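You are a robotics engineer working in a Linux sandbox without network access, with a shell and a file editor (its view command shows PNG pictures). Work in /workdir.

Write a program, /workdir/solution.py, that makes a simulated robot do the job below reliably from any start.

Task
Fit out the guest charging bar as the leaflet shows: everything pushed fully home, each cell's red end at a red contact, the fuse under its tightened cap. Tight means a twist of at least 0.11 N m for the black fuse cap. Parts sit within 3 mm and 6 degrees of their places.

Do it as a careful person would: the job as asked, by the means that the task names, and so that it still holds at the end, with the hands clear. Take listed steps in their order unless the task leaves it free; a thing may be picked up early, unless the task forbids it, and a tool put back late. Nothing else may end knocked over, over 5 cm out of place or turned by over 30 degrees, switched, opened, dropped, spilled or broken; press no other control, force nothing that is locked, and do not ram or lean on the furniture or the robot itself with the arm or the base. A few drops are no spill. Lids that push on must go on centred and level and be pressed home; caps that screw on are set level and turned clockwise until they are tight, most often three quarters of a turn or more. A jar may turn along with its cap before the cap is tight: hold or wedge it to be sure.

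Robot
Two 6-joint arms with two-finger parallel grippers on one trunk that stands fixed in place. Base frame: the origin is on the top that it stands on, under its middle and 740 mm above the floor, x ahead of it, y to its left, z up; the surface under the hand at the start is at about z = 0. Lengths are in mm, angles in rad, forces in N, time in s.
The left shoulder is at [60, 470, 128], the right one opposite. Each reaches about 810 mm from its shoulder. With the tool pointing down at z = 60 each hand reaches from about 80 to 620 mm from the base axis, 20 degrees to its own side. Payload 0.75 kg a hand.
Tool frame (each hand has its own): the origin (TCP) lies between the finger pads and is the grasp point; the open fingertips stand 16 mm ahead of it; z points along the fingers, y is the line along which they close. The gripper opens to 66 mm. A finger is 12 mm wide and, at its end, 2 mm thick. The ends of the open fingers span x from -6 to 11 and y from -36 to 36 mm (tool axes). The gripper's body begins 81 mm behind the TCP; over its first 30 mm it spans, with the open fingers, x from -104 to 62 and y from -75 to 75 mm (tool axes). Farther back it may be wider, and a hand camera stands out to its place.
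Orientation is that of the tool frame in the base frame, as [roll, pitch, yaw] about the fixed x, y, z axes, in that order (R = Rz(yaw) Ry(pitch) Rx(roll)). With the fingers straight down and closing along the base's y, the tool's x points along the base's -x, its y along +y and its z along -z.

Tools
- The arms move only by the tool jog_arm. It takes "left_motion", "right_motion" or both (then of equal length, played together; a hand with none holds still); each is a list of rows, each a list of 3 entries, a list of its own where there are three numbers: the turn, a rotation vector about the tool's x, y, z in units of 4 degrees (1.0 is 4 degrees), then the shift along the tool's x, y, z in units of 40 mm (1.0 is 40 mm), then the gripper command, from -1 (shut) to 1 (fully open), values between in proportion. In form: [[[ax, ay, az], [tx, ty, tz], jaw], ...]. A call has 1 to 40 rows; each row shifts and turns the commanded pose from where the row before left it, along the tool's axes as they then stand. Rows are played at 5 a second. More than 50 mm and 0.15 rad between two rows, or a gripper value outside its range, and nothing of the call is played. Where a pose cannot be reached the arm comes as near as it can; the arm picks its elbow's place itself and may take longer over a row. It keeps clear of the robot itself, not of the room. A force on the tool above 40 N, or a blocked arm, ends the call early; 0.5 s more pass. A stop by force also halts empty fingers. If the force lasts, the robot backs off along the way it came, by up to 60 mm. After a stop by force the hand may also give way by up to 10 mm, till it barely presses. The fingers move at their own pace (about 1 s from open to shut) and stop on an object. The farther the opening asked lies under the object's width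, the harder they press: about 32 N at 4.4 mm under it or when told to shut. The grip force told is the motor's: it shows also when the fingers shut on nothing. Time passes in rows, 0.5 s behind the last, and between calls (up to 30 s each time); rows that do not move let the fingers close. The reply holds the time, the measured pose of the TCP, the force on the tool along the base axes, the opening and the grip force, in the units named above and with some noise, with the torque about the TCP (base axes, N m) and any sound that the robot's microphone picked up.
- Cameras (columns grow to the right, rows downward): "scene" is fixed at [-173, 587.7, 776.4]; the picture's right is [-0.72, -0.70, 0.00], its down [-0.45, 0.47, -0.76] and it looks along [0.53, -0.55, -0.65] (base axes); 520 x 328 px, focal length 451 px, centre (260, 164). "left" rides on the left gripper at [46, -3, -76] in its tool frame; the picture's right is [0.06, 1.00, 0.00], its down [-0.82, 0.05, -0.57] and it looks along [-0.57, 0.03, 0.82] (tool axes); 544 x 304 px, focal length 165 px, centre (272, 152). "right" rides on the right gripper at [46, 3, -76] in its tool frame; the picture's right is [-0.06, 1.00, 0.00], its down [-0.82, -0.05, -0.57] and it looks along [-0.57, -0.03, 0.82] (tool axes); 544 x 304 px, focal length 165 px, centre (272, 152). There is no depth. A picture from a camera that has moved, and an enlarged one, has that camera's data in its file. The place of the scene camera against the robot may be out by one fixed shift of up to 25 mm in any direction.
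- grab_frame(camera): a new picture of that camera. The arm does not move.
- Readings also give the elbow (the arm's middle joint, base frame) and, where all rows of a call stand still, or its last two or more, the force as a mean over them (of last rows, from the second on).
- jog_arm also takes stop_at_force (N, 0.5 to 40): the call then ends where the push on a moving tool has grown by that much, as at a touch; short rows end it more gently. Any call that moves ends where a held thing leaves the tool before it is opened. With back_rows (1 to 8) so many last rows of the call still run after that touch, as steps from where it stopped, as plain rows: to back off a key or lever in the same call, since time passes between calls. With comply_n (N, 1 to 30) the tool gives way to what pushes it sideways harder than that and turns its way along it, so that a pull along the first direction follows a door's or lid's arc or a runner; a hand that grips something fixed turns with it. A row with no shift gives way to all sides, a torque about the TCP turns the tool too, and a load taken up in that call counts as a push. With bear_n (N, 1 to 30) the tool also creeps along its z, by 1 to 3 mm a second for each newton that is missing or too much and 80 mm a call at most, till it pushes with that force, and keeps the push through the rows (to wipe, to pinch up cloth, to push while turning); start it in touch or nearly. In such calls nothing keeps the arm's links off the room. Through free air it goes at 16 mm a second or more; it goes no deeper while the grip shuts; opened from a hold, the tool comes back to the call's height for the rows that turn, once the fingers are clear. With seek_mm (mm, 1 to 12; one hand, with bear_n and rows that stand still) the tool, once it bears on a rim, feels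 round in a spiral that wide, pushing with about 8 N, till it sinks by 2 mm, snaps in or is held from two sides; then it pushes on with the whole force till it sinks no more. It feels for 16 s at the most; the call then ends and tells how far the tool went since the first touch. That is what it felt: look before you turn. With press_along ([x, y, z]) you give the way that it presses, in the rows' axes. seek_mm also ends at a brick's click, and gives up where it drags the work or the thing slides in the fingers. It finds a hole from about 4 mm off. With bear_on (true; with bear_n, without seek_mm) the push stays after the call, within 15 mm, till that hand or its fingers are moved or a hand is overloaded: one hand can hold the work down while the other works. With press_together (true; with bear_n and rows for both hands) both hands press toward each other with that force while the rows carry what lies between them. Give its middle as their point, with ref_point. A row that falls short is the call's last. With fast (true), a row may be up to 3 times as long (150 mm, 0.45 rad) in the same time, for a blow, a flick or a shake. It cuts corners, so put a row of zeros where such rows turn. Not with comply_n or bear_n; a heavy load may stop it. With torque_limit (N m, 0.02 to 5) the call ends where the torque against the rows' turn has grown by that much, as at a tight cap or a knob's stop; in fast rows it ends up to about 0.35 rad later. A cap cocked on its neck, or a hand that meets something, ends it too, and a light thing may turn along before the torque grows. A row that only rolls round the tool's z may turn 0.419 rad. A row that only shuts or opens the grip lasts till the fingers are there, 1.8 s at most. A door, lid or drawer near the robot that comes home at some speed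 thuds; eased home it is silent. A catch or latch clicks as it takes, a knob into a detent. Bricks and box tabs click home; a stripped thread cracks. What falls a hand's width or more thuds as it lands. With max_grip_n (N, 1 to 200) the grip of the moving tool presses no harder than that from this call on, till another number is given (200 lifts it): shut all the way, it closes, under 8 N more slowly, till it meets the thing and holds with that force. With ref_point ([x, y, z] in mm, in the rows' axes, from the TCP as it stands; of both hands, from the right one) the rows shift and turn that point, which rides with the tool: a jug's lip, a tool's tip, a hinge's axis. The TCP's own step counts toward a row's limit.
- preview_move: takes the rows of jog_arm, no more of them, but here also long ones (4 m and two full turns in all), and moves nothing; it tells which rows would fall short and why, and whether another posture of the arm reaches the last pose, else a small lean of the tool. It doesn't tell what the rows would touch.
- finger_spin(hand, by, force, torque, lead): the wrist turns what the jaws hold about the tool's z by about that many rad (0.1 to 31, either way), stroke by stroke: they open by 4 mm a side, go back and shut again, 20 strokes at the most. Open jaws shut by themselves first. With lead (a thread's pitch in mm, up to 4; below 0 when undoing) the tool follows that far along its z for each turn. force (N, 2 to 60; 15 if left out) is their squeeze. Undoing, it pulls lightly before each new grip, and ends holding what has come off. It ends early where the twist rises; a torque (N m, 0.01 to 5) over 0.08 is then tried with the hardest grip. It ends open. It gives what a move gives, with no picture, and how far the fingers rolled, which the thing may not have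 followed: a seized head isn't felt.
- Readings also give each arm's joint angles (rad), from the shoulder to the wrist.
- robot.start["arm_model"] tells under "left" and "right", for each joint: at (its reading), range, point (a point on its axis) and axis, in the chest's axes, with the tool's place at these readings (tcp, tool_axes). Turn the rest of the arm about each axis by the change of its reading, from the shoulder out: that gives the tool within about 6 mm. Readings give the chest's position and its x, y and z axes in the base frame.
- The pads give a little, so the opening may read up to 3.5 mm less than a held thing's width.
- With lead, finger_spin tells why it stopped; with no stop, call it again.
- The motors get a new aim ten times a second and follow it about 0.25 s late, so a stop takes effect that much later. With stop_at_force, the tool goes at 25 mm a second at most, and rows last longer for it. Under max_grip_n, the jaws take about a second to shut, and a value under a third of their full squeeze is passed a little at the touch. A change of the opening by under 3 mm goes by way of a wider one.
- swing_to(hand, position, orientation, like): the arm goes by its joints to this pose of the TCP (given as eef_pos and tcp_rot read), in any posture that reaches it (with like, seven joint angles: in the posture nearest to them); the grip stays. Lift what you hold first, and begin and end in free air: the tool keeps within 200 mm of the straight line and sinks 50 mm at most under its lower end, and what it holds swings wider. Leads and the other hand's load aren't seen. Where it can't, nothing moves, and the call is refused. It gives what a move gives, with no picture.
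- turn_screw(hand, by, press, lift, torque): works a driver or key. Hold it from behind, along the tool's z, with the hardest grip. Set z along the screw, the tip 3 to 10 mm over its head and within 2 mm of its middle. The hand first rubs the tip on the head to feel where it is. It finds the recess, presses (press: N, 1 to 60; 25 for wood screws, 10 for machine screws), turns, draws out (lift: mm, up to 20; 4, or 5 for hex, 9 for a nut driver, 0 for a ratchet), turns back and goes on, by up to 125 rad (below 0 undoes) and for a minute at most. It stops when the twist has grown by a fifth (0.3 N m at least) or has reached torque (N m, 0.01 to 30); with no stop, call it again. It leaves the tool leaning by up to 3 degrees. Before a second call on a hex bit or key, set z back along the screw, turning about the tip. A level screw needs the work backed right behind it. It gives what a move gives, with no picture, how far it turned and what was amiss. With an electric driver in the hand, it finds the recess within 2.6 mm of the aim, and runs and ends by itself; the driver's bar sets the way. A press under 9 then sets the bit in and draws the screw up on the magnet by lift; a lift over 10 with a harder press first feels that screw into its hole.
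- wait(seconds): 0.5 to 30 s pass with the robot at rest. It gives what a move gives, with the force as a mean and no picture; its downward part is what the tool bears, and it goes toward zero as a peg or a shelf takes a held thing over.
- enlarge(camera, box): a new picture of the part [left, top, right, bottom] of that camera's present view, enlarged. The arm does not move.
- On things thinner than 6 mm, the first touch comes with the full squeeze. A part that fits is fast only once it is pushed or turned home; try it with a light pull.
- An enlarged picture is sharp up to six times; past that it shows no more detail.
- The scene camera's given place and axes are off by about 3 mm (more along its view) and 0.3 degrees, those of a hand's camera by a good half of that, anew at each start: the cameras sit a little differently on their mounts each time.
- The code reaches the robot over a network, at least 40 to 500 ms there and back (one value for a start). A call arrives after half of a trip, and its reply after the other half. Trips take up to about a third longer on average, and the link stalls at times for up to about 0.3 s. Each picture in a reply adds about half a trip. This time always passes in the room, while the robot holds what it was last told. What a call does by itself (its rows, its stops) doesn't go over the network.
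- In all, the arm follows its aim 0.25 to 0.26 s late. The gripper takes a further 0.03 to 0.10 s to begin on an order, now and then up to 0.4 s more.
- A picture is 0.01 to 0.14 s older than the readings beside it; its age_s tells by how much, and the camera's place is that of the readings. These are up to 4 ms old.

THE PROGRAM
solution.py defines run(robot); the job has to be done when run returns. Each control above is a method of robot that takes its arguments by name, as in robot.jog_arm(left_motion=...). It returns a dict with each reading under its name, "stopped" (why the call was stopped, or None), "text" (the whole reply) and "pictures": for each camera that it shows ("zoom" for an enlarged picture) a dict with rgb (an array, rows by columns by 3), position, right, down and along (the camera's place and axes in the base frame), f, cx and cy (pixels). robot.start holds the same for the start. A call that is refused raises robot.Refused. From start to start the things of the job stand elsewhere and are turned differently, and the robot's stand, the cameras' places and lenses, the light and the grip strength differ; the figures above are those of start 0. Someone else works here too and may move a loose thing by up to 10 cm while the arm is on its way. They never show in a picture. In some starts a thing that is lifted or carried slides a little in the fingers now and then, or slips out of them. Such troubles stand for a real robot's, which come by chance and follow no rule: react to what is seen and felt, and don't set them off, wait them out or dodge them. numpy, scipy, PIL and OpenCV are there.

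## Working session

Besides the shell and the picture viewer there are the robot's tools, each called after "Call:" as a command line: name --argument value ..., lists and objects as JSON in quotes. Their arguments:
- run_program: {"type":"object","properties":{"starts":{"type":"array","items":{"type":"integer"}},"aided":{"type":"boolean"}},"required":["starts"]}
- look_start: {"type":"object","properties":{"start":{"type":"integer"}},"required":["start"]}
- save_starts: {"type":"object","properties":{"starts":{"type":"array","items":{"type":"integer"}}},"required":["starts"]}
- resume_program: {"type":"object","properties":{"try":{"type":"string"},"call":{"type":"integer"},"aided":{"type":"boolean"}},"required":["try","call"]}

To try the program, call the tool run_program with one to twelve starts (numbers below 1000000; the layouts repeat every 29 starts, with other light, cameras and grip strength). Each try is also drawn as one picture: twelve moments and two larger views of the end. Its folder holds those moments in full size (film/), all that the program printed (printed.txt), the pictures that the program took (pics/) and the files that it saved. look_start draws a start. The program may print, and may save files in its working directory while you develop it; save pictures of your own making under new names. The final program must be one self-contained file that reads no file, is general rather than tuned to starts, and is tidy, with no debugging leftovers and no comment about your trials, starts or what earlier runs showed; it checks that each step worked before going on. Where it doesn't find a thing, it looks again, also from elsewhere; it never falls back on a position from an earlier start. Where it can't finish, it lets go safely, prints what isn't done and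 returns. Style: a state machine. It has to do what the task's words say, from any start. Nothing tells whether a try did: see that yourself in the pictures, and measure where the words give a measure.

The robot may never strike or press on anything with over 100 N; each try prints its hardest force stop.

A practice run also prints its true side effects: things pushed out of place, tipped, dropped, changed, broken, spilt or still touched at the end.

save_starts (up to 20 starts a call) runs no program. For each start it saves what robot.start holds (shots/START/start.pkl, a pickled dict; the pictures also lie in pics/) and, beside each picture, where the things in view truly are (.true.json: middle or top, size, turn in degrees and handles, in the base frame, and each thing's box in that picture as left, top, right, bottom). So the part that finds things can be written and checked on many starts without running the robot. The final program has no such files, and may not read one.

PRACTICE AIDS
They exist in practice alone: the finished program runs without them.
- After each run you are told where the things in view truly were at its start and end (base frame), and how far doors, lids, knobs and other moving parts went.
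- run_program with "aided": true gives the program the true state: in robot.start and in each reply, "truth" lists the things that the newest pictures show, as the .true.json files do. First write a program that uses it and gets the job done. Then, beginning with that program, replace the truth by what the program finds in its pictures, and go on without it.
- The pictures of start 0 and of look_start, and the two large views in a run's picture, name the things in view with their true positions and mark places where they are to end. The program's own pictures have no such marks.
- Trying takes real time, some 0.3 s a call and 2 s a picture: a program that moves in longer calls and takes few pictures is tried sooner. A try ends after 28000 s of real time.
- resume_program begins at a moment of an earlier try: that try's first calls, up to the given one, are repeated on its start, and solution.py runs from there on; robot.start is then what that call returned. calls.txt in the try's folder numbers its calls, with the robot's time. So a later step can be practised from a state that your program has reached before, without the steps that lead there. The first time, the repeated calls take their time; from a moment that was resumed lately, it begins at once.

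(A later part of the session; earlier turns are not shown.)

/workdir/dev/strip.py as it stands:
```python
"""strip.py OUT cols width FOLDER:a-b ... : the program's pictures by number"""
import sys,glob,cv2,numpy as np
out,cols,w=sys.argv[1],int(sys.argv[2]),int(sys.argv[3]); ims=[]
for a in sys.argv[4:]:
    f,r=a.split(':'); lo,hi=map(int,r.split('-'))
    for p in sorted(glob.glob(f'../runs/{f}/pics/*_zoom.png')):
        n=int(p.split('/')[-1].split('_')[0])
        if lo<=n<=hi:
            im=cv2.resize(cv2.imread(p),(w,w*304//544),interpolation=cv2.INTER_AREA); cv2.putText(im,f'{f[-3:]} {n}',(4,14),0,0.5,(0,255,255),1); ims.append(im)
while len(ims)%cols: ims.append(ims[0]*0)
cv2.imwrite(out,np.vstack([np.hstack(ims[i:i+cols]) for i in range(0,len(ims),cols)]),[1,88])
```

Call:
run_program --starts '[411,412,413,414,415,416,417,418,419,420]'

```text
start 411: the program ran to its end; ended at 994 s after 533 calls; force stops 0; side effects: none; picture: runs/044_start411/film.png
truly, at the start (base frame, mm): white usb charger middle [349.0, 320.0, 13.0], turned -146.0 degrees; black usb charger middle [469.0, 344.0, 13.0], turned 31.0 degrees; red travel adaptor middle [414.0, 80.0, 29.0], turned 89.0 degrees; silver battery charger middle [412.0, -10.0, 34.0], turned 89.0 degrees; green blanking plug middle [409.0, -100.0, 24.0], turned 89.0 degrees; yellow night light middle [348.0, 180.0, 12.0], turned -15.0 degrees; teal mini fan middle [482.0, 114.0, 55.0], turned 89.0 degrees; blue flat-pin charger middle [481.0, 34.0, 31.0], turned 89.0 degrees; purple cell middle [451.0, -106.0, 35.0], turned -91.0 degrees; purple cell middle [489.0, -124.0, 35.0], turned 97.0 degrees; black fuse cap middle [403.0, -280.0, 13.0], turned -67.0 degrees; plug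 block middle [443.0, 40.0, 18.0], turned -91.0 degrees; blue disc middle [290.0, -370.0, 16.0], turned -70.0 degrees; yellow disc middle [420.0, -370.0, 13.0], turned -70.0 degrees; thumb screw middle [318.0, 413.0, 19.0], turned 90.0 degrees; thumb screw middle [362.0, 413.0, 19.0], turned 90.0 degrees
truly, at the end (base frame, mm): white usb charger middle [280.0, 244.0, 51.0], turned 90.0 degrees; black usb charger middle [280.0, 156.0, 51.0], turned 90.0 degrees; red travel adaptor middle [280.0, 68.0, 45.0], turned 90.0 degrees; silver battery charger middle [280.0, -20.0, 50.0], turned 90.0 degrees; green blanking plug middle [280.0, -108.0, 40.0], turned 90.0 degrees; yellow night light middle [280.0, 243.0, 101.0], turned 91.0 degrees; teal mini fan middle [280.0, 156.0, 111.0], turned 90.0 degrees; blue flat-pin charger middle [280.0, 69.0, 75.0], turned 90.0 degrees; purple cell middle [292.0, -20.0, 73.0], turned 90.0 degrees; purple cell middle [267.0, -20.0, 73.0], turned 90.0 degrees; black fuse cap middle [280.0, -172.0, 53.0], turned -153.0 degrees; circuit board middle [316.0, 459.0, 24.0], turned -90.0 degrees; thumb screw middle [318.0, 413.0, 19.0], turned 90.0 degrees; winder foot middle [300.0, -540.0, 58.0], turned -90.0 degrees; small parts block middle [330.0, 445.0, 10.0], turned -90.0 degrees; yellow fuse middle [366.0, 459.0, 23.0], turned -90.0 degrees
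yellow night light, grip: the fingers met something
yellow night light, grip: the fingers met something
yellow night light, grip: the fingers met something
yellow night light, grip: the fingers met something
The bar is fitted out.

start 412: the program ran to its end; ended at 816 s after 442 calls; force stops 0; side effects: none; picture: runs/044_start412/film.png
truly, at the start (base frame, mm): ceramic fuse middle [428.0, -195.0, 20.0], turned 90.0 degrees; white usb charger middle [384.0, 283.0, 13.0], turned -81.0 degrees; black usb charger middle [347.0, 28.0, 31.0], turned -111.0 degrees; red travel adaptor middle [458.0, 282.0, 18.0], turned -7.0 degrees; silver battery charger middle [398.0, -40.0, 34.0], turned 90.0 degrees; green blanking plug middle [470.0, -286.0, 19.0], turned -6.0 degrees; yellow night light middle [341.0, 103.0, 30.0], turned -8.0 degrees; teal mini fan middle [466.0, 85.0, 55.0], turned 90.0 degrees; blue flat-pin charger middle [347.0, -123.0, 25.0], turned -90.0 degrees; purple cell middle [439.0, -135.0, 35.0], turned -90.0 degrees; purple cell middle [478.0, -173.0, 33.0], turned -90.0 degrees; black fuse cap middle [388.0, -321.0, 13.0], turned 74.0 degrees; plug block middle [428.0, 10.0, 18.0], turned -90.0 degrees; thumb screw middle [318.0, 363.0, 19.0], turned 90.0 degrees; thumb screw middle [362.0, 363.0, 19.0], turned 90.0 degrees; blue disc middle [290.0, -420.0, 16.0], turned -70.0 degrees
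truly, at the end (base frame, mm): ceramic fuse middle [280.0, -222.0, 45.0], turned -40.0 degrees; white usb charger middle [280.0, 194.0, 51.0], turned 90.0 degrees; black usb charger middle [280.0, 107.0, 51.0], turned 90.0 degrees; red travel adaptor middle [280.0, 18.0, 45.0], turned -90.0 degrees; silver battery charger middle [280.0, -70.0, 50.0], turned 90.0 degrees; green blanking plug middle [280.0, -158.0, 40.0], turned -90.0 degrees; yellow night light middle [279.0, 194.0, 101.0], turned 89.0 degrees; teal mini fan middle [280.0, 108.0, 112.0], turned 89.0 degrees; blue flat-pin charger middle [280.0, 18.0, 75.0], turned 91.0 degrees; purple cell middle [267.0, -70.0, 73.0], turned 90.0 degrees; purple cell middle [292.0, -70.0, 73.0], turned 91.0 degrees; black fuse cap middle [280.0, -222.0, 53.0], turned 59.0 degrees; circuit board middle [316.0, 409.0, 24.0], turned -90.0 degrees; blue disc middle [290.0, -420.0, 16.0], turned -70.0 degrees; thumb screw middle [318.0, 363.0, 19.0], turned 90.0 degrees; yellow fuse middle [366.0, 409.0, 23.0], turned -90.0 degrees
The bar is fitted out.

start 413: the program ran to its end; ended at 1110 s after 590 calls; force stops 0; side effects: none; picture: runs/044_start413/film.png
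truly, at the start (base frame, mm): white usb charger middle [398.0, 100.0, 35.0], turned 90.0 degrees; black usb charger middle [344.0, -210.0, 25.0], turned 90.0 degrees; red travel adaptor middle [350.0, -55.0, 25.0], turned -90.0 degrees; silver battery charger middle [379.0, -406.0, 29.0], turned -168.0 degrees; green blanking plug middle [468.0, -378.0, 19.0], turned 109.0 degrees; yellow night light middle [344.0, -143.0, 11.0], turned 171.0 degrees; teal mini fan middle [466.0, -15.0, 55.0], turned 90.0 degrees; blue flat-pin charger middle [466.0, -95.0, 31.0], turned 90.0 degrees; purple cell middle [457.0, -276.0, 31.0], turned -98.0 degrees; purple cell middle [477.0, -235.0, 35.0], turned 90.0 degrees; black fuse cap middle [570.0, -384.0, 13.0], turned 17.0 degrees; plug block middle [428.0, -90.0, 18.0], turned -90.0 degrees; thumb screw middle [318.0, 263.0, 19.0], turned 90.0 degrees; thumb screw middle [362.0, 263.0, 19.0], turned 90.0 degrees; charging bar leaflet middle [614.0, -113.0, 133.0], turned -90.0 degrees; small parts block middle [330.0, 295.0, 10.0], turned -90.0 degrees
truly, at the end (base frame, mm): white usb charger middle [280.0, 94.0, 51.0], turned -90.0 degrees; black usb charger middle [280.0, 6.0, 51.0], turned 90.0 degrees; red travel adaptor middle [280.0, -82.0, 45.0], turned 90.0 degrees; silver battery charger middle [280.0, -170.0, 50.0], turned 90.0 degrees; green blanking plug middle [280.0, -258.0, 40.0], turned 90.0 degrees; yellow night light middle [281.0, 93.0, 101.0], turned -91.0 degrees; teal mini fan middle [280.0, 5.0, 111.0], turned 91.0 degrees; blue flat-pin charger middle [280.0, -82.0, 75.0], turned 90.0 degrees; purple cell middle [292.0, -170.0, 73.0], turned 90.0 degrees; purple cell middle [267.0, -170.0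, 73.0], turned 90.0 degrees; black fuse cap middle [280.0, -322.0, 53.0], turned 24.0 degrees; blue disc middle [290.0, -520.0, 16.0], turned -70.0 degrees; battery case middle [295.0, 530.0, 11.0], turned -90.0 degrees; circuit board middle [316.0, 309.0, 24.0], turned -90.0 degrees; orange case lid middle [420.0, 530.0, 9.0], turned -90.0 degrees; yellow fuse middle [366.0, 309.0, 23.0], turned -90.0 degrees
purple cell, check: it is not home
yellow night light, carry: stopped in row 4 (right hand): the held thing left the tool; the commanded pose is 
yellow night light, set_down: it slipped out of the fingers
yellow night light, search: it was not where it had been
The bar is fitted out.

start 414: the program ran to its end; ended at 901 s after 500 calls; force stops 0; side effects: none; picture: runs/044_start414/film.png
truly, at the start (base frame, mm): ceramic fuse middle [378.0, -295.0, 20.0], turned 90.0 degrees; white usb charger middle [348.0, 100.0, 35.0], turned 90.0 degrees; black usb charger middle [297.0, 194.0, 13.0], turned -2.0 degrees; red travel adaptor middle [348.0, -50.0, 29.0], turned 90.0 degrees; silver battery charger middle [348.0, -140.0, 34.0], turned 90.0 degrees; green blanking plug middle [294.0, -289.0, 21.0], turned 160.0 degrees; yellow night light middle [290.0, 40.0, 30.0], turned 34.0 degrees; teal mini fan middle [416.0, -15.0, 55.0], turned 90.0 degrees; blue flat-pin charger middle [416.0, -95.0, 31.0], turned 90.0 degrees; purple cell middle [390.0, -235.0, 35.0], turned -90.0 degrees; purple cell middle [428.0, -235.0, 35.0], turned 90.0 degrees; black fuse cap middle [438.0, -408.0, 13.0], turned 35.0 degrees; plug block middle [378.0, -90.0, 18.0], turned -90.0 degrees; thumb screw middle [268.0, 263.0, 19.0], turned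 90.0 degrees; thumb screw middle [312.0, 263.0, 19.0], turned 90.0 degrees; charging bar leaflet middle [574.0, -141.0, 133.0], turned -88.0 degrees
truly, at the end (base frame, mm): ceramic fuse middle [230.0, -322.0, 45.0], turned -57.0 degrees; white usb charger middle [230.0, 94.0, 51.0], turned 90.0 degrees; black usb charger middle [230.0, 6.0, 51.0], turned -90.0 degrees; red travel adaptor middle [230.0, -82.0, 45.0], turned -90.0 degrees; silver battery charger middle [230.0, -170.0, 50.0], turned 90.0 degrees; green blanking plug middle [230.0, -258.0, 40.0], turned -90.0 degrees; yellow night light middle [230.0, 94.0, 101.0], turned 90.0 degrees; teal mini fan middle [230.0, 7.0, 111.0], turned 90.0 degrees; blue flat-pin charger middle [230.0, -82.0, 75.0], turned 90.0 degrees; purple cell middle [217.0, -170.0, 73.0], turned 90.0 degrees; purple cell middle [242.0, -170.0, 73.0], turned 90.0 degrees; black fuse cap middle [230.0, -322.0, 53.0], turned 15.0 degrees; blue disc middle [240.0, -520.0, 16.0], turned -70.0 degrees; battery case middle [245.0, 530.0, 11.0], turned -90.0 degrees; orange case lid middle [370.0, 530.0, 9.0], turned -90.0 degrees; yellow disc middle [370.0, -520.0, 13.0], turned -70.0 degrees
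The bar is fitted out.

start 415: the program ran to its end; ended at 1065 s after 539 calls; force stops 0; side effects: none; picture: runs/044_start415/film.png
truly, at the start (base frame, mm): ceramic fuse middle [378.0, -245.0, 20.0], turned 90.0 degrees; white usb charger middle [330.0, 232.0, 13.0], turned 101.0 degrees; black usb charger middle [465.0, 221.0, 13.0], turned -110.0 degrees; red travel adaptor middle [348.0, 0.0, 29.0], turned 90.0 degrees; silver battery charger middle [348.0, -90.0, 34.0], turned 90.0 degrees; green blanking plug middle [382.0, -344.0, 19.0], turned 19.0 degrees; yellow night light middle [296.0, -8.0, 26.0], turned -92.0 degrees; teal mini fan middle [416.0, 35.0, 55.0], turned 90.0 degrees; purple cell middle [390.0, -185.0, 35.0], turned -90.0 degrees; purple cell middle [428.0, -185.0, 35.0], turned 90.0 degrees; black fuse cap middle [464.0, -396.0, 13.0], turned 8.0 degrees; plug block middle [378.0, -40.0, 18.0], turned -90.0 degrees; charging bar leaflet middle [581.0, -74.0, 133.0], turned -90.0 degrees; thumb screw middle [312.0, 313.0, 19.0], turned 90.0 degrees; thumb screw middle [268.0, 313.0, 19.0], turned 90.0 degrees; yellow fuse middle [316.0, 359.0, 23.0], turned -90.0 degrees
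truly, at the end (base frame, mm): ceramic fuse middle [230.0, -271.0, 45.0], turned 31.0 degrees; white usb charger middle [230.0, 144.0, 51.0], turned 90.0 degrees; black usb charger middle [230.0, 56.0, 51.0], turned 90.0 degrees; red travel adaptor middle [230.0, -32.0, 45.0], turned 90.0 degrees; silver battery charger middle [230.0, -120.0, 50.0], turned 90.0 degrees; green blanking plug middle [230.0, -208.0, 40.0], turned 90.0 degrees; yellow night light middle [230.0, 144.0, 101.0], turned -90.0 degrees; teal mini fan middle [230.0, 57.0, 111.0], turned 89.0 degrees; blue flat-pin charger middle [230.0, -32.0, 75.0], turned -91.0 degrees; purple cell middle [243.0, -120.0, 73.0], turned 91.0 degrees; purple cell middle [218.0, -120.0, 73.0], turned 90.0 degrees; black fuse cap middle [230.0, -272.0, 53.0], turned 137.0 degrees; blue disc middle [240.0, -470.0, 16.0], turned -70.0 degrees; circuit board middle [266.0, 359.0, 24.0], turned -90.0 degrees; battery case middle [245.0, 580.0, 11.0], turned -90.0 degrees; yellow fuse middle [316.0, 359.0, 23.0], turned -90.0 degrees
purple cell, carry: it slipped out of the fingers
purple cell, search: it was not where it had been
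The bar is fitted out.

start 416: the program ran to its end; ended at 842 s after 440 calls; force stops 0; side effects: none; picture: runs/044_start416/film.png
truly, at the start (base frame, mm): white usb charger middle [356.0, 228.0, 13.0], turned -110.0 degrees; black usb charger middle [349.0, 117.0, 34.0], turned 27.0 degrees; red travel adaptor middle [398.0, 0.0, 29.0], turned 90.0 degrees; silver battery charger middle [398.0, -90.0, 34.0], turned 90.0 degrees; green blanking plug middle [228.0, -360.0, 19.0], turned -123.0 degrees; yellow night light middle [428.0, 245.0, 30.0], turned -135.0 degrees; teal mini fan middle [466.0, 35.0, 55.0], turned 90.0 degrees; blue flat-pin charger middle [508.0, 200.0, 23.0], turned -88.0 degrees; purple cell middle [440.0, -185.0, 35.0], turned -90.0 degrees; purple cell middle [478.0, -185.0, 35.0], turned 90.0 degrees; black fuse cap middle [540.0, -308.0, 13.0], turned 177.0 degrees; plug block middle [428.0, -40.0, 18.0], turned -90.0 degrees; thumb screw middle [318.0, 313.0, 19.0], turned 90.0 degrees; thumb screw middle [362.0, 313.0, 19.0], turned 90.0 degrees; circuit board middle [316.0, 359.0, 24.0], turned -90.0 degrees; small parts block middle [330.0, 345.0, 10.0], turned -90.0 degrees
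truly, at the end (base frame, mm): white usb charger middle [280.0, 144.0, 51.0], turned 90.0 degrees; black usb charger middle [280.0, 56.0, 51.0], turned 90.0 degrees; red travel adaptor middle [280.0, -32.0, 45.0], turned 90.0 degrees; silver battery charger middle [280.0, -120.0, 50.0], turned 90.0 degrees; green blanking plug middle [280.0, -208.0, 40.0], turned -90.0 degrees; yellow night light middle [280.0, 144.0, 101.0], turned 89.0 degrees; teal mini fan middle [279.0, 56.0, 111.0], turned 90.0 degrees; blue flat-pin charger middle [280.0, -32.0, 75.0], turned -90.0 degrees; purple cell middle [267.0, -120.0, 73.0], turned 90.0 degrees; purple cell middle [292.0, -120.0, 73.0], turned 90.0 degrees; black fuse cap middle [280.0, -272.0, 53.0], turned -142.0 degrees; blue disc middle [290.0, -470.0, 16.0], turned -70.0 degrees; battery case middle [295.0, 580.0, 11.0], turned -90.0 degrees; circuit board middle [316.0, 359.0, 24.0], turned -90.0 degrees; yellow fuse middle [366.0, 359.0, 23.0], turned -90.0 degrees; small parts block middle [330.0, 345.0, 10.0], turned -90.0 degrees
The bar is fitted out.

start 417: the program ran to its end; ended at 839 s after 455 calls; force stops 0; side effects: none; picture: runs/044_start417/film.png
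truly, at the start (base frame, mm): ceramic fuse middle [378.0, -195.0, 20.0], turned 90.0 degrees; white usb charger middle [389.0, 292.0, 13.0], turned -87.0 degrees; black usb charger middle [348.0, 125.0, 35.0], turned 90.0 degrees; red travel adaptor middle [348.0, 50.0, 29.0], turned 90.0 degrees; silver battery charger middle [348.0, -40.0, 34.0], turned 90.0 degrees; green blanking plug middle [383.0, -316.0, 19.0], turned -55.0 degrees; yellow night light middle [297.0, 228.0, 30.0], turned 128.0 degrees; teal mini fan middle [416.0, 85.0, 55.0], turned 90.0 degrees; blue flat-pin charger middle [416.0, 5.0, 31.0], turned 90.0 degrees; purple cell middle [390.0, -135.0, 35.0], turned -90.0 degrees; purple cell middle [428.0, -135.0, 35.0], turned 90.0 degrees; black fuse cap middle [395.0, -248.0, 13.0], turned -5.0 degrees; plug block middle [378.0, 10.0, 18.0], turned -90.0 degrees; charging bar leaflet middle [563.0, 30.0, 133.0], turned -90.0 degrees; thumb screw middle [312.0, 363.0, 19.0], turned 90.0 degrees; thumb screw middle [268.0, 363.0, 19.0], turned 90.0 degrees
truly, at the end (base frame, mm): ceramic fuse middle [230.0, -223.0, 45.0], turned 136.0 degrees; white usb charger middle [230.0, 194.0, 51.0], turned 90.0 degrees; black usb charger middle [230.0, 106.0, 51.0], turned 90.0 degrees; red travel adaptor middle [230.0, 18.0, 45.0], turned -90.0 degrees; silver battery charger middle [230.0, -70.0, 50.0], turned 90.0 degrees; green blanking plug middle [230.0, -158.0, 40.0], turned -90.0 degrees; yellow night light middle [230.0, 194.0, 101.0], turned 90.0 degrees; teal mini fan middle [229.0, 107.0, 111.0], turned 90.0 degrees; blue flat-pin charger middle [230.0, 19.0, 75.0], turned 90.0 degrees; purple cell middle [217.0, -70.0, 73.0],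 turned 90.0 degrees; purple cell middle [242.0, -70.0, 73.0], turned 90.0 degrees; black fuse cap middle [230.0, -222.0, 53.0], turned 64.0 degrees; circuit board middle [266.0, 409.0, 24.0], turned -90.0 degrees; yellow fuse middle [316.0, 409.0, 23.0], turned -90.0 degrees; blue disc middle [240.0, -420.0, 16.0], turned -70.0 degrees; thumb screw middle [268.0, 363.0, 19.0], turned 90.0 degrees
The bar is fitted out.

start 418: the program ran to its end; ended at 1000 s after 494 calls; force stops 0; side effects: none; picture: runs/044_start418/film.png
truly, at the start (base frame, mm): ceramic fuse middle [378.0, -245.0, 20.0], turned 90.0 degrees; white usb charger middle [386.0, 235.0, 13.0], turned -95.0 degrees; black usb charger middle [198.0, 229.0, 13.0], turned -162.0 degrees; red travel adaptor middle [348.0, 0.0, 29.0], turned 90.0 degrees; silver battery charger middle [348.0, -90.0, 34.0], turned 90.0 degrees; green blanking plug middle [294.0, -181.0, 14.0], turned -87.0 degrees; yellow night light middle [291.0, 175.0, 30.0], turned 19.0 degrees; teal mini fan middle [416.0, 35.0, 55.0], turned 90.0 degrees; blue flat-pin charger middle [292.0, 9.0, 23.0], turned 84.0 degrees; purple cell middle [389.0, -185.0, 35.0], turned -90.0 degrees; purple cell middle [427.0, -185.0, 35.0], turned 90.0 degrees; black fuse cap middle [397.0, -301.0, 13.0], turned 173.0 degrees; plug block middle [378.0, -40.0, 18.0], turned -90.0 degrees; charging bar leaflet middle [567.0, -57.0, 133.0], turned -92.0 degrees; thumb screw middle [312.0, 313.0, 19.0], turned 90.0 degrees; thumb screw middle [268.0, 313.0, 19.0], turned 90.0 degrees
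truly, at the end (base frame, mm): ceramic fuse middle [230.0, -271.0, 45.0], turned -16.0 degrees; white usb charger middle [230.0, 144.0, 51.0], turned 90.0 degrees; black usb charger middle [230.0, 56.0, 51.0], turned 90.0 degrees; red travel adaptor middle [230.0, -32.0, 45.0], turned -90.0 degrees; silver battery charger middle [230.0, -120.0, 50.0], turned 90.0 degrees; green blanking plug middle [230.0, -208.0, 40.0], turned -90.0 degrees; yellow night light middle [230.0, 144.0, 101.0], turned 90.0 degrees; teal mini fan middle [230.0, 57.0, 111.0], turned 92.0 degrees; blue flat-pin charger middle [230.0, -32.0, 75.0], turned -90.0 degrees; purple cell middle [242.0, -120.0, 73.0], turned 90.0 degrees; purple cell middle [217.0, -120.0, 73.0], turned 90.0 degrees; black fuse cap middle [230.0, -272.0, 53.0], turned 153.0 degrees; blue disc middle [240.0, -470.0, 16.0], turned -70.0 degrees; circuit board middle [266.0, 359.0, 24.0], turned -90.0 degrees; yellow fuse middle [316.0, 359.0, 23.0], turned -90.0 degrees; yellow disc middle [370.0, -470.0, 13.0], turned -70.0 degrees
The bar is fitted out.

start 419: the program ran to its end; ended at 969 s after 509 calls; force stops 0; side effects: none; picture: runs/044_start419/film.png
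truly, at the start (base frame, mm): ceramic fuse middle [428.0, -295.0, 20.0], turned 89.0 degrees; white usb charger middle [574.0, 153.0, 13.0], turned -48.0 degrees; black usb charger middle [346.0, -13.0, 27.0], turned 90.0 degrees; red travel adaptor middle [402.0, 175.0, 24.0], turned 98.0 degrees; silver battery charger middle [399.0, -140.0, 34.0], turned 89.0 degrees; green blanking plug middle [572.0, -395.0, 19.0], turned 108.0 degrees; yellow night light middle [469.0, 64.0, 45.0], turned 89.0 degrees; teal mini fan middle [469.0, -16.0, 55.0], turned 89.0 degrees; blue flat-pin charger middle [488.0, -361.0, 14.0], turned 166.0 degrees; purple cell middle [440.0, -235.0, 35.0], turned -91.0 degrees; purple cell middle [478.0, -236.0, 35.0], turned 89.0 degrees; black fuse cap middle [219.0, -290.0, 13.0], turned -144.0 degrees; thumb screw middle [362.0, 263.0, 19.0], turned 90.0 degrees; thumb screw middle [318.0, 263.0, 19.0], turned 90.0 degrees; plug block middle [430.0, -90.0, 18.0], turned -91.0 degrees; yellow fuse middle [366.0, 309.0, 23.0], turned -90.0 degrees
truly, at the end (base frame, mm): ceramic fuse middle [280.0, -323.0, 45.0], turned -34.0 degrees; white usb charger middle [280.0, 94.0, 51.0], turned -90.0 degrees; black usb charger middle [280.0, 6.0, 51.0], turned -90.0 degrees; red travel adaptor middle [280.0, -82.0, 45.0], turned -90.0 degrees; silver battery charger middle [280.0, -170.0, 50.0], turned 90.0 degrees; green blanking plug middle [280.0, -258.0, 40.0], turned 90.0 degrees; yellow night light middle [280.0, 94.0, 101.0], turned 91.0 degrees; teal mini fan middle [280.0, 6.0, 111.0], turned 90.0 degrees; blue flat-pin charger middle [280.0, -81.0, 76.0], turned -88.0 degrees; purple cell middle [292.0, -170.0, 73.0],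 turned 90.0 degrees; purple cell middle [267.0, -170.0, 73.0], turned 90.0 degrees; black fuse cap middle [280.0, -322.0, 53.0], turned 113.0 degrees; blue disc middle [290.0, -520.0, 16.0], turned -70.0 degrees; battery case middle [295.0, 530.0, 11.0], turned -90.0 degrees; circuit board middle [316.0, 309.0, 24.0], turned -90.0 degrees; orange case lid middle [420.0, 530.0, 9.0], turned -90.0 degrees
blue flat-pin charger, search: it was not where it had been
The bar is fitted out.

start 420: the program ran to its end; ended at 850 s after 460 calls; force stops 0; side effects: none; picture: runs/044_start420/film.png
truly, at the start (base frame, mm): ceramic fuse middle [378.0, -245.0, 20.0], turned 90.0 degrees; white usb charger middle [295.0, 40.0, 28.0], turned 90.0 degrees; black usb charger middle [299.0, 114.0, 34.0], turned 44.0 degrees; red travel adaptor middle [348.0, 0.0, 29.0], turned 90.0 degrees; silver battery charger middle [348.0, -90.0, 34.0], turned 90.0 degrees; green blanking plug middle [442.0, -330.0, 19.0], turned 26.0 degrees; yellow night light middle [430.0, 218.0, 11.0], turned 21.0 degrees; teal mini fan middle [416.0, 35.0, 55.0], turned 90.0 degrees; blue flat-pin charger middle [373.0, 255.0, 23.0], turned 106.0 degrees; purple cell middle [390.0, -185.0, 35.0], turned -90.0 degrees; purple cell middle [428.0, -185.0, 35.0], turned 90.0 degrees; black fuse cap middle [334.0, -314.0, 13.0], turned -34.0 degrees; plug block middle [378.0, -40.0, 18.0], turned -90.0 degrees; charging bar leaflet middle [563.0, -54.0, 133.0], turned -89.0 degrees; thumb screw middle [312.0, 313.0, 19.0], turned 90.0 degrees; thumb screw middle [268.0, 313.0, 19.0], turned 90.0 degrees
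truly, at the end (base frame, mm): ceramic fuse middle [230.0, -272.0, 45.0], turned -60.0 degrees; white usb charger middle [230.0, 144.0, 51.0], turned -90.0 degrees; black usb charger middle [230.0, 56.0, 51.0], turned 90.0 degrees; red travel adaptor middle [230.0, -32.0, 45.0], turned -90.0 degrees; silver battery charger middle [230.0, -120.0, 50.0], turned 90.0 degrees; green blanking plug middle [230.0, -208.0, 40.0], turned 90.0 degrees; yellow night light middle [230.0, 144.0, 101.0], turned -91.0 degrees; teal mini fan middle [230.0, 57.0, 111.0], turned 90.0 degrees; blue flat-pin charger middle [230.0, -32.0, 75.0], turned 90.0 degrees; purple cell middle [242.0, -120.0, 73.0], turned 90.0 degrees; purple cell middle [217.0, -120.0, 73.0], turned 90.0 degrees; black fuse cap middle [230.0, -272.0, 53.0], turned 159.0 degrees; blue disc middle [240.0, -470.0, 16.0], turned -70.0 degrees; circuit board middle [266.0, 359.0, 24.0], turned -90.0 degrees; battery case middle [245.0, 580.0, 11.0], turned -90.0 degrees; yellow fuse middle [316.0, 359.0, 23.0], turned -90.0 degrees
The bar is fitted out.
```

```bash
cd /workdir/dev; python3 t_lean.py 044 411:280:68 412:280:18 413:280:-82 414:230:-82 415:230:-32 416:280:-32 417:230:18 418:230:-32 419:280:-82 420:230:-32; python3 strip.py /tmp/f.jpg 8 210 044_start411:84-120 044_start413:84-150 044_start416:84-120; python3 - <<'E'
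import glob,cv2,numpy as np
ims=[]
for f in sorted(glob.glob('../runs/044_start*')):
    ps=sorted(glob.glob(f+'/pics/*_zoom.png'))[-5:]
    def purple(p):
        h=cv2.cvtColor(cv2.imread(p),cv2.COLOR_BGR2HSV); return ((h[...,0]>122)&(h[...,0]<150)&(h[...,1]>90)).sum()
    p=max(ps,key=purple); im=cv2.resize(cv2.imread(p),(330,184),interpolation=cv2.INTER_AREA); cv2.putText(im,f[-3:],(4,14),0,0.5,(0,255,255),1); ims.append(im)
cv2.imwrite('/tmp/c.jpg',np.vstack([np.hstack(ims[:5]),np.hstack(ims[5:])]))
E
cmp /workdir/solution.py ../runs/044_start420/solution.py && echo same file
```

```text
411 577 bar 0.85 | teal m sup 0.45 shift [-0.3  0.5 -0.2] angle 3.9 | yellow sup 0.77 shift [-0.  -0.5 -0.1] angle 0.9
412 482 bar 0.90 | teal m sup 0.51 shift [ 0.7  2.1 -0.3] angle 2.2 | yellow sup 0.77 shift [-0.2  0.5  0.1] angle 2.1
413 635 bar 0.91 | teal m sup 0.53 shift [-0.  -0.3 -0.3] angle 3.1 | yellow sup 0.79 shift [ 1.7 -0.8  0.2] angle 3.8
414 543 bar 0.91 | teal m sup 0.55 shift [ 0.2  1.  -0.4] angle 2.0 | yellow sup 0.77 shift [ 0.2 -0.   0.1] angle 0.4
415 584 bar 0.89 | teal m sup 0.50 shift [-0.   1.5 -0.4] angle 2.0 | yellow sup 0.75 shift [ 0.2 -0.   0. ] angle 0.3
416 479 bar 0.87 | teal m sup 0.50 shift [-0.4  0.4 -0.4] angle 3.0 | yellow sup 0.75 shift [ 0.3 -0.   0. ] angle 0.6
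417 495 bar 0.90 | teal m sup 0.53 shift [-0.2  1.2 -0.4] angle 2.8 | yellow sup 0.78 shift [0.1 0.  0. ] angle 0.3
418 539 bar 0.89 | teal m sup 0.49 shift [ 0.5  0.7 -0.3] angle 4.7 | yellow sup 0.77 shift [ 0.7 -0.1  0.1] angle 1.1
419 553 bar 0.90 | teal m sup 0.50 shift [ 0.7  0.  -0.2] angle 2.8 | yellow sup 0.73 shift [ 0.3 -0.1  0.1] angle 3.7
420 500 bar 0.89 | teal m sup 0.47 shift [ 0.1  0.9 -0.3] angle 3.3 | yellow sup 0.73 shift [ 0.6 -0.5  0.1] angle 1.0
same file
```

View /tmp/f.jpg

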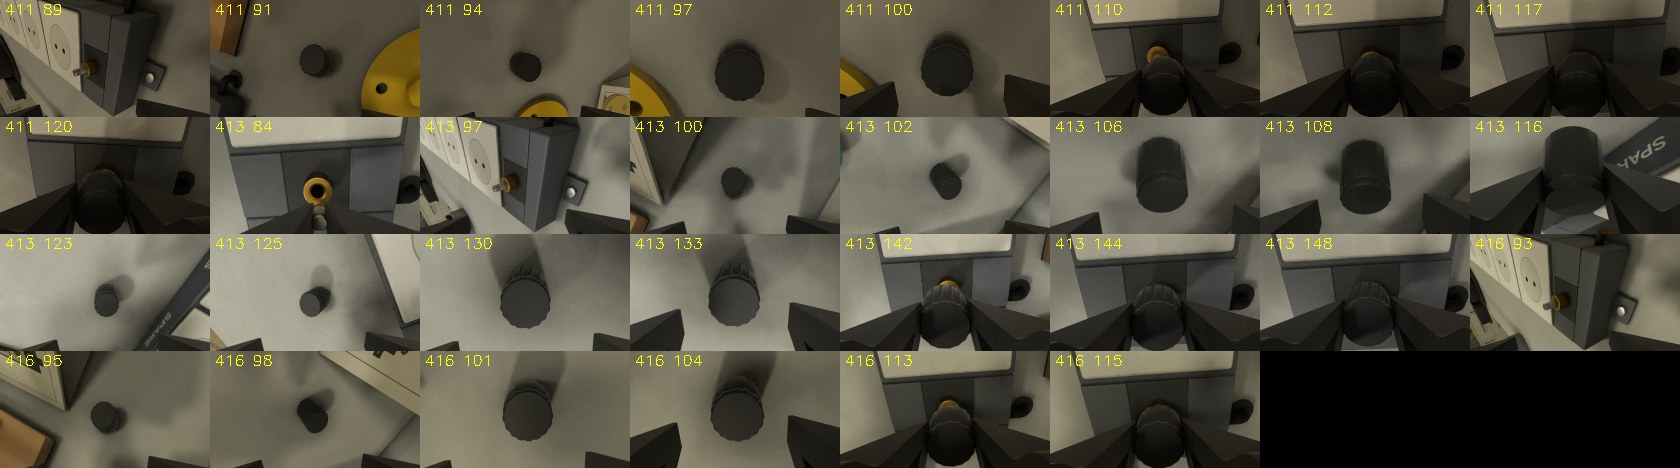

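View /tmp/c.jpg

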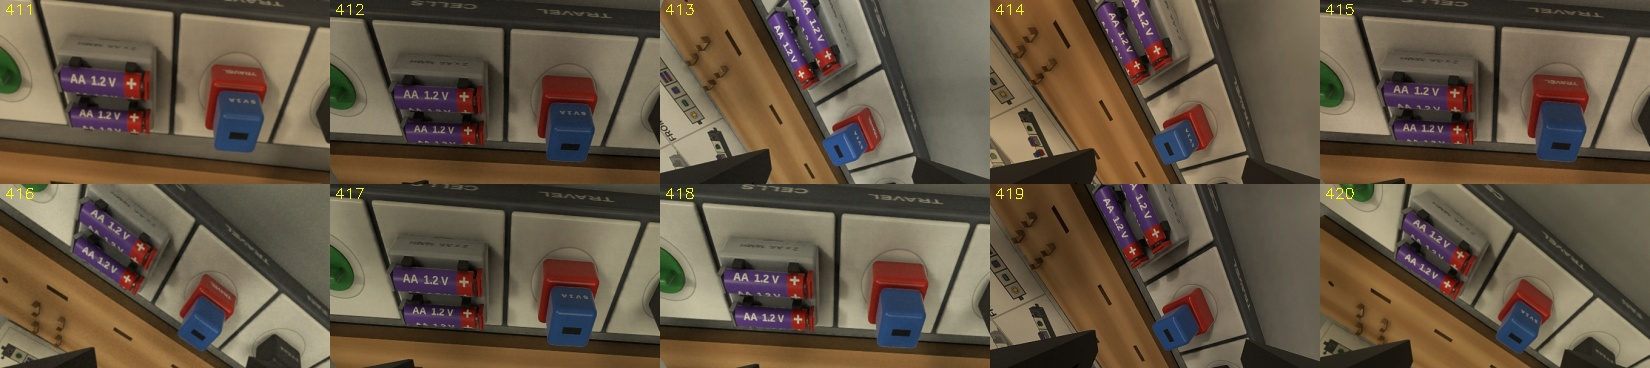

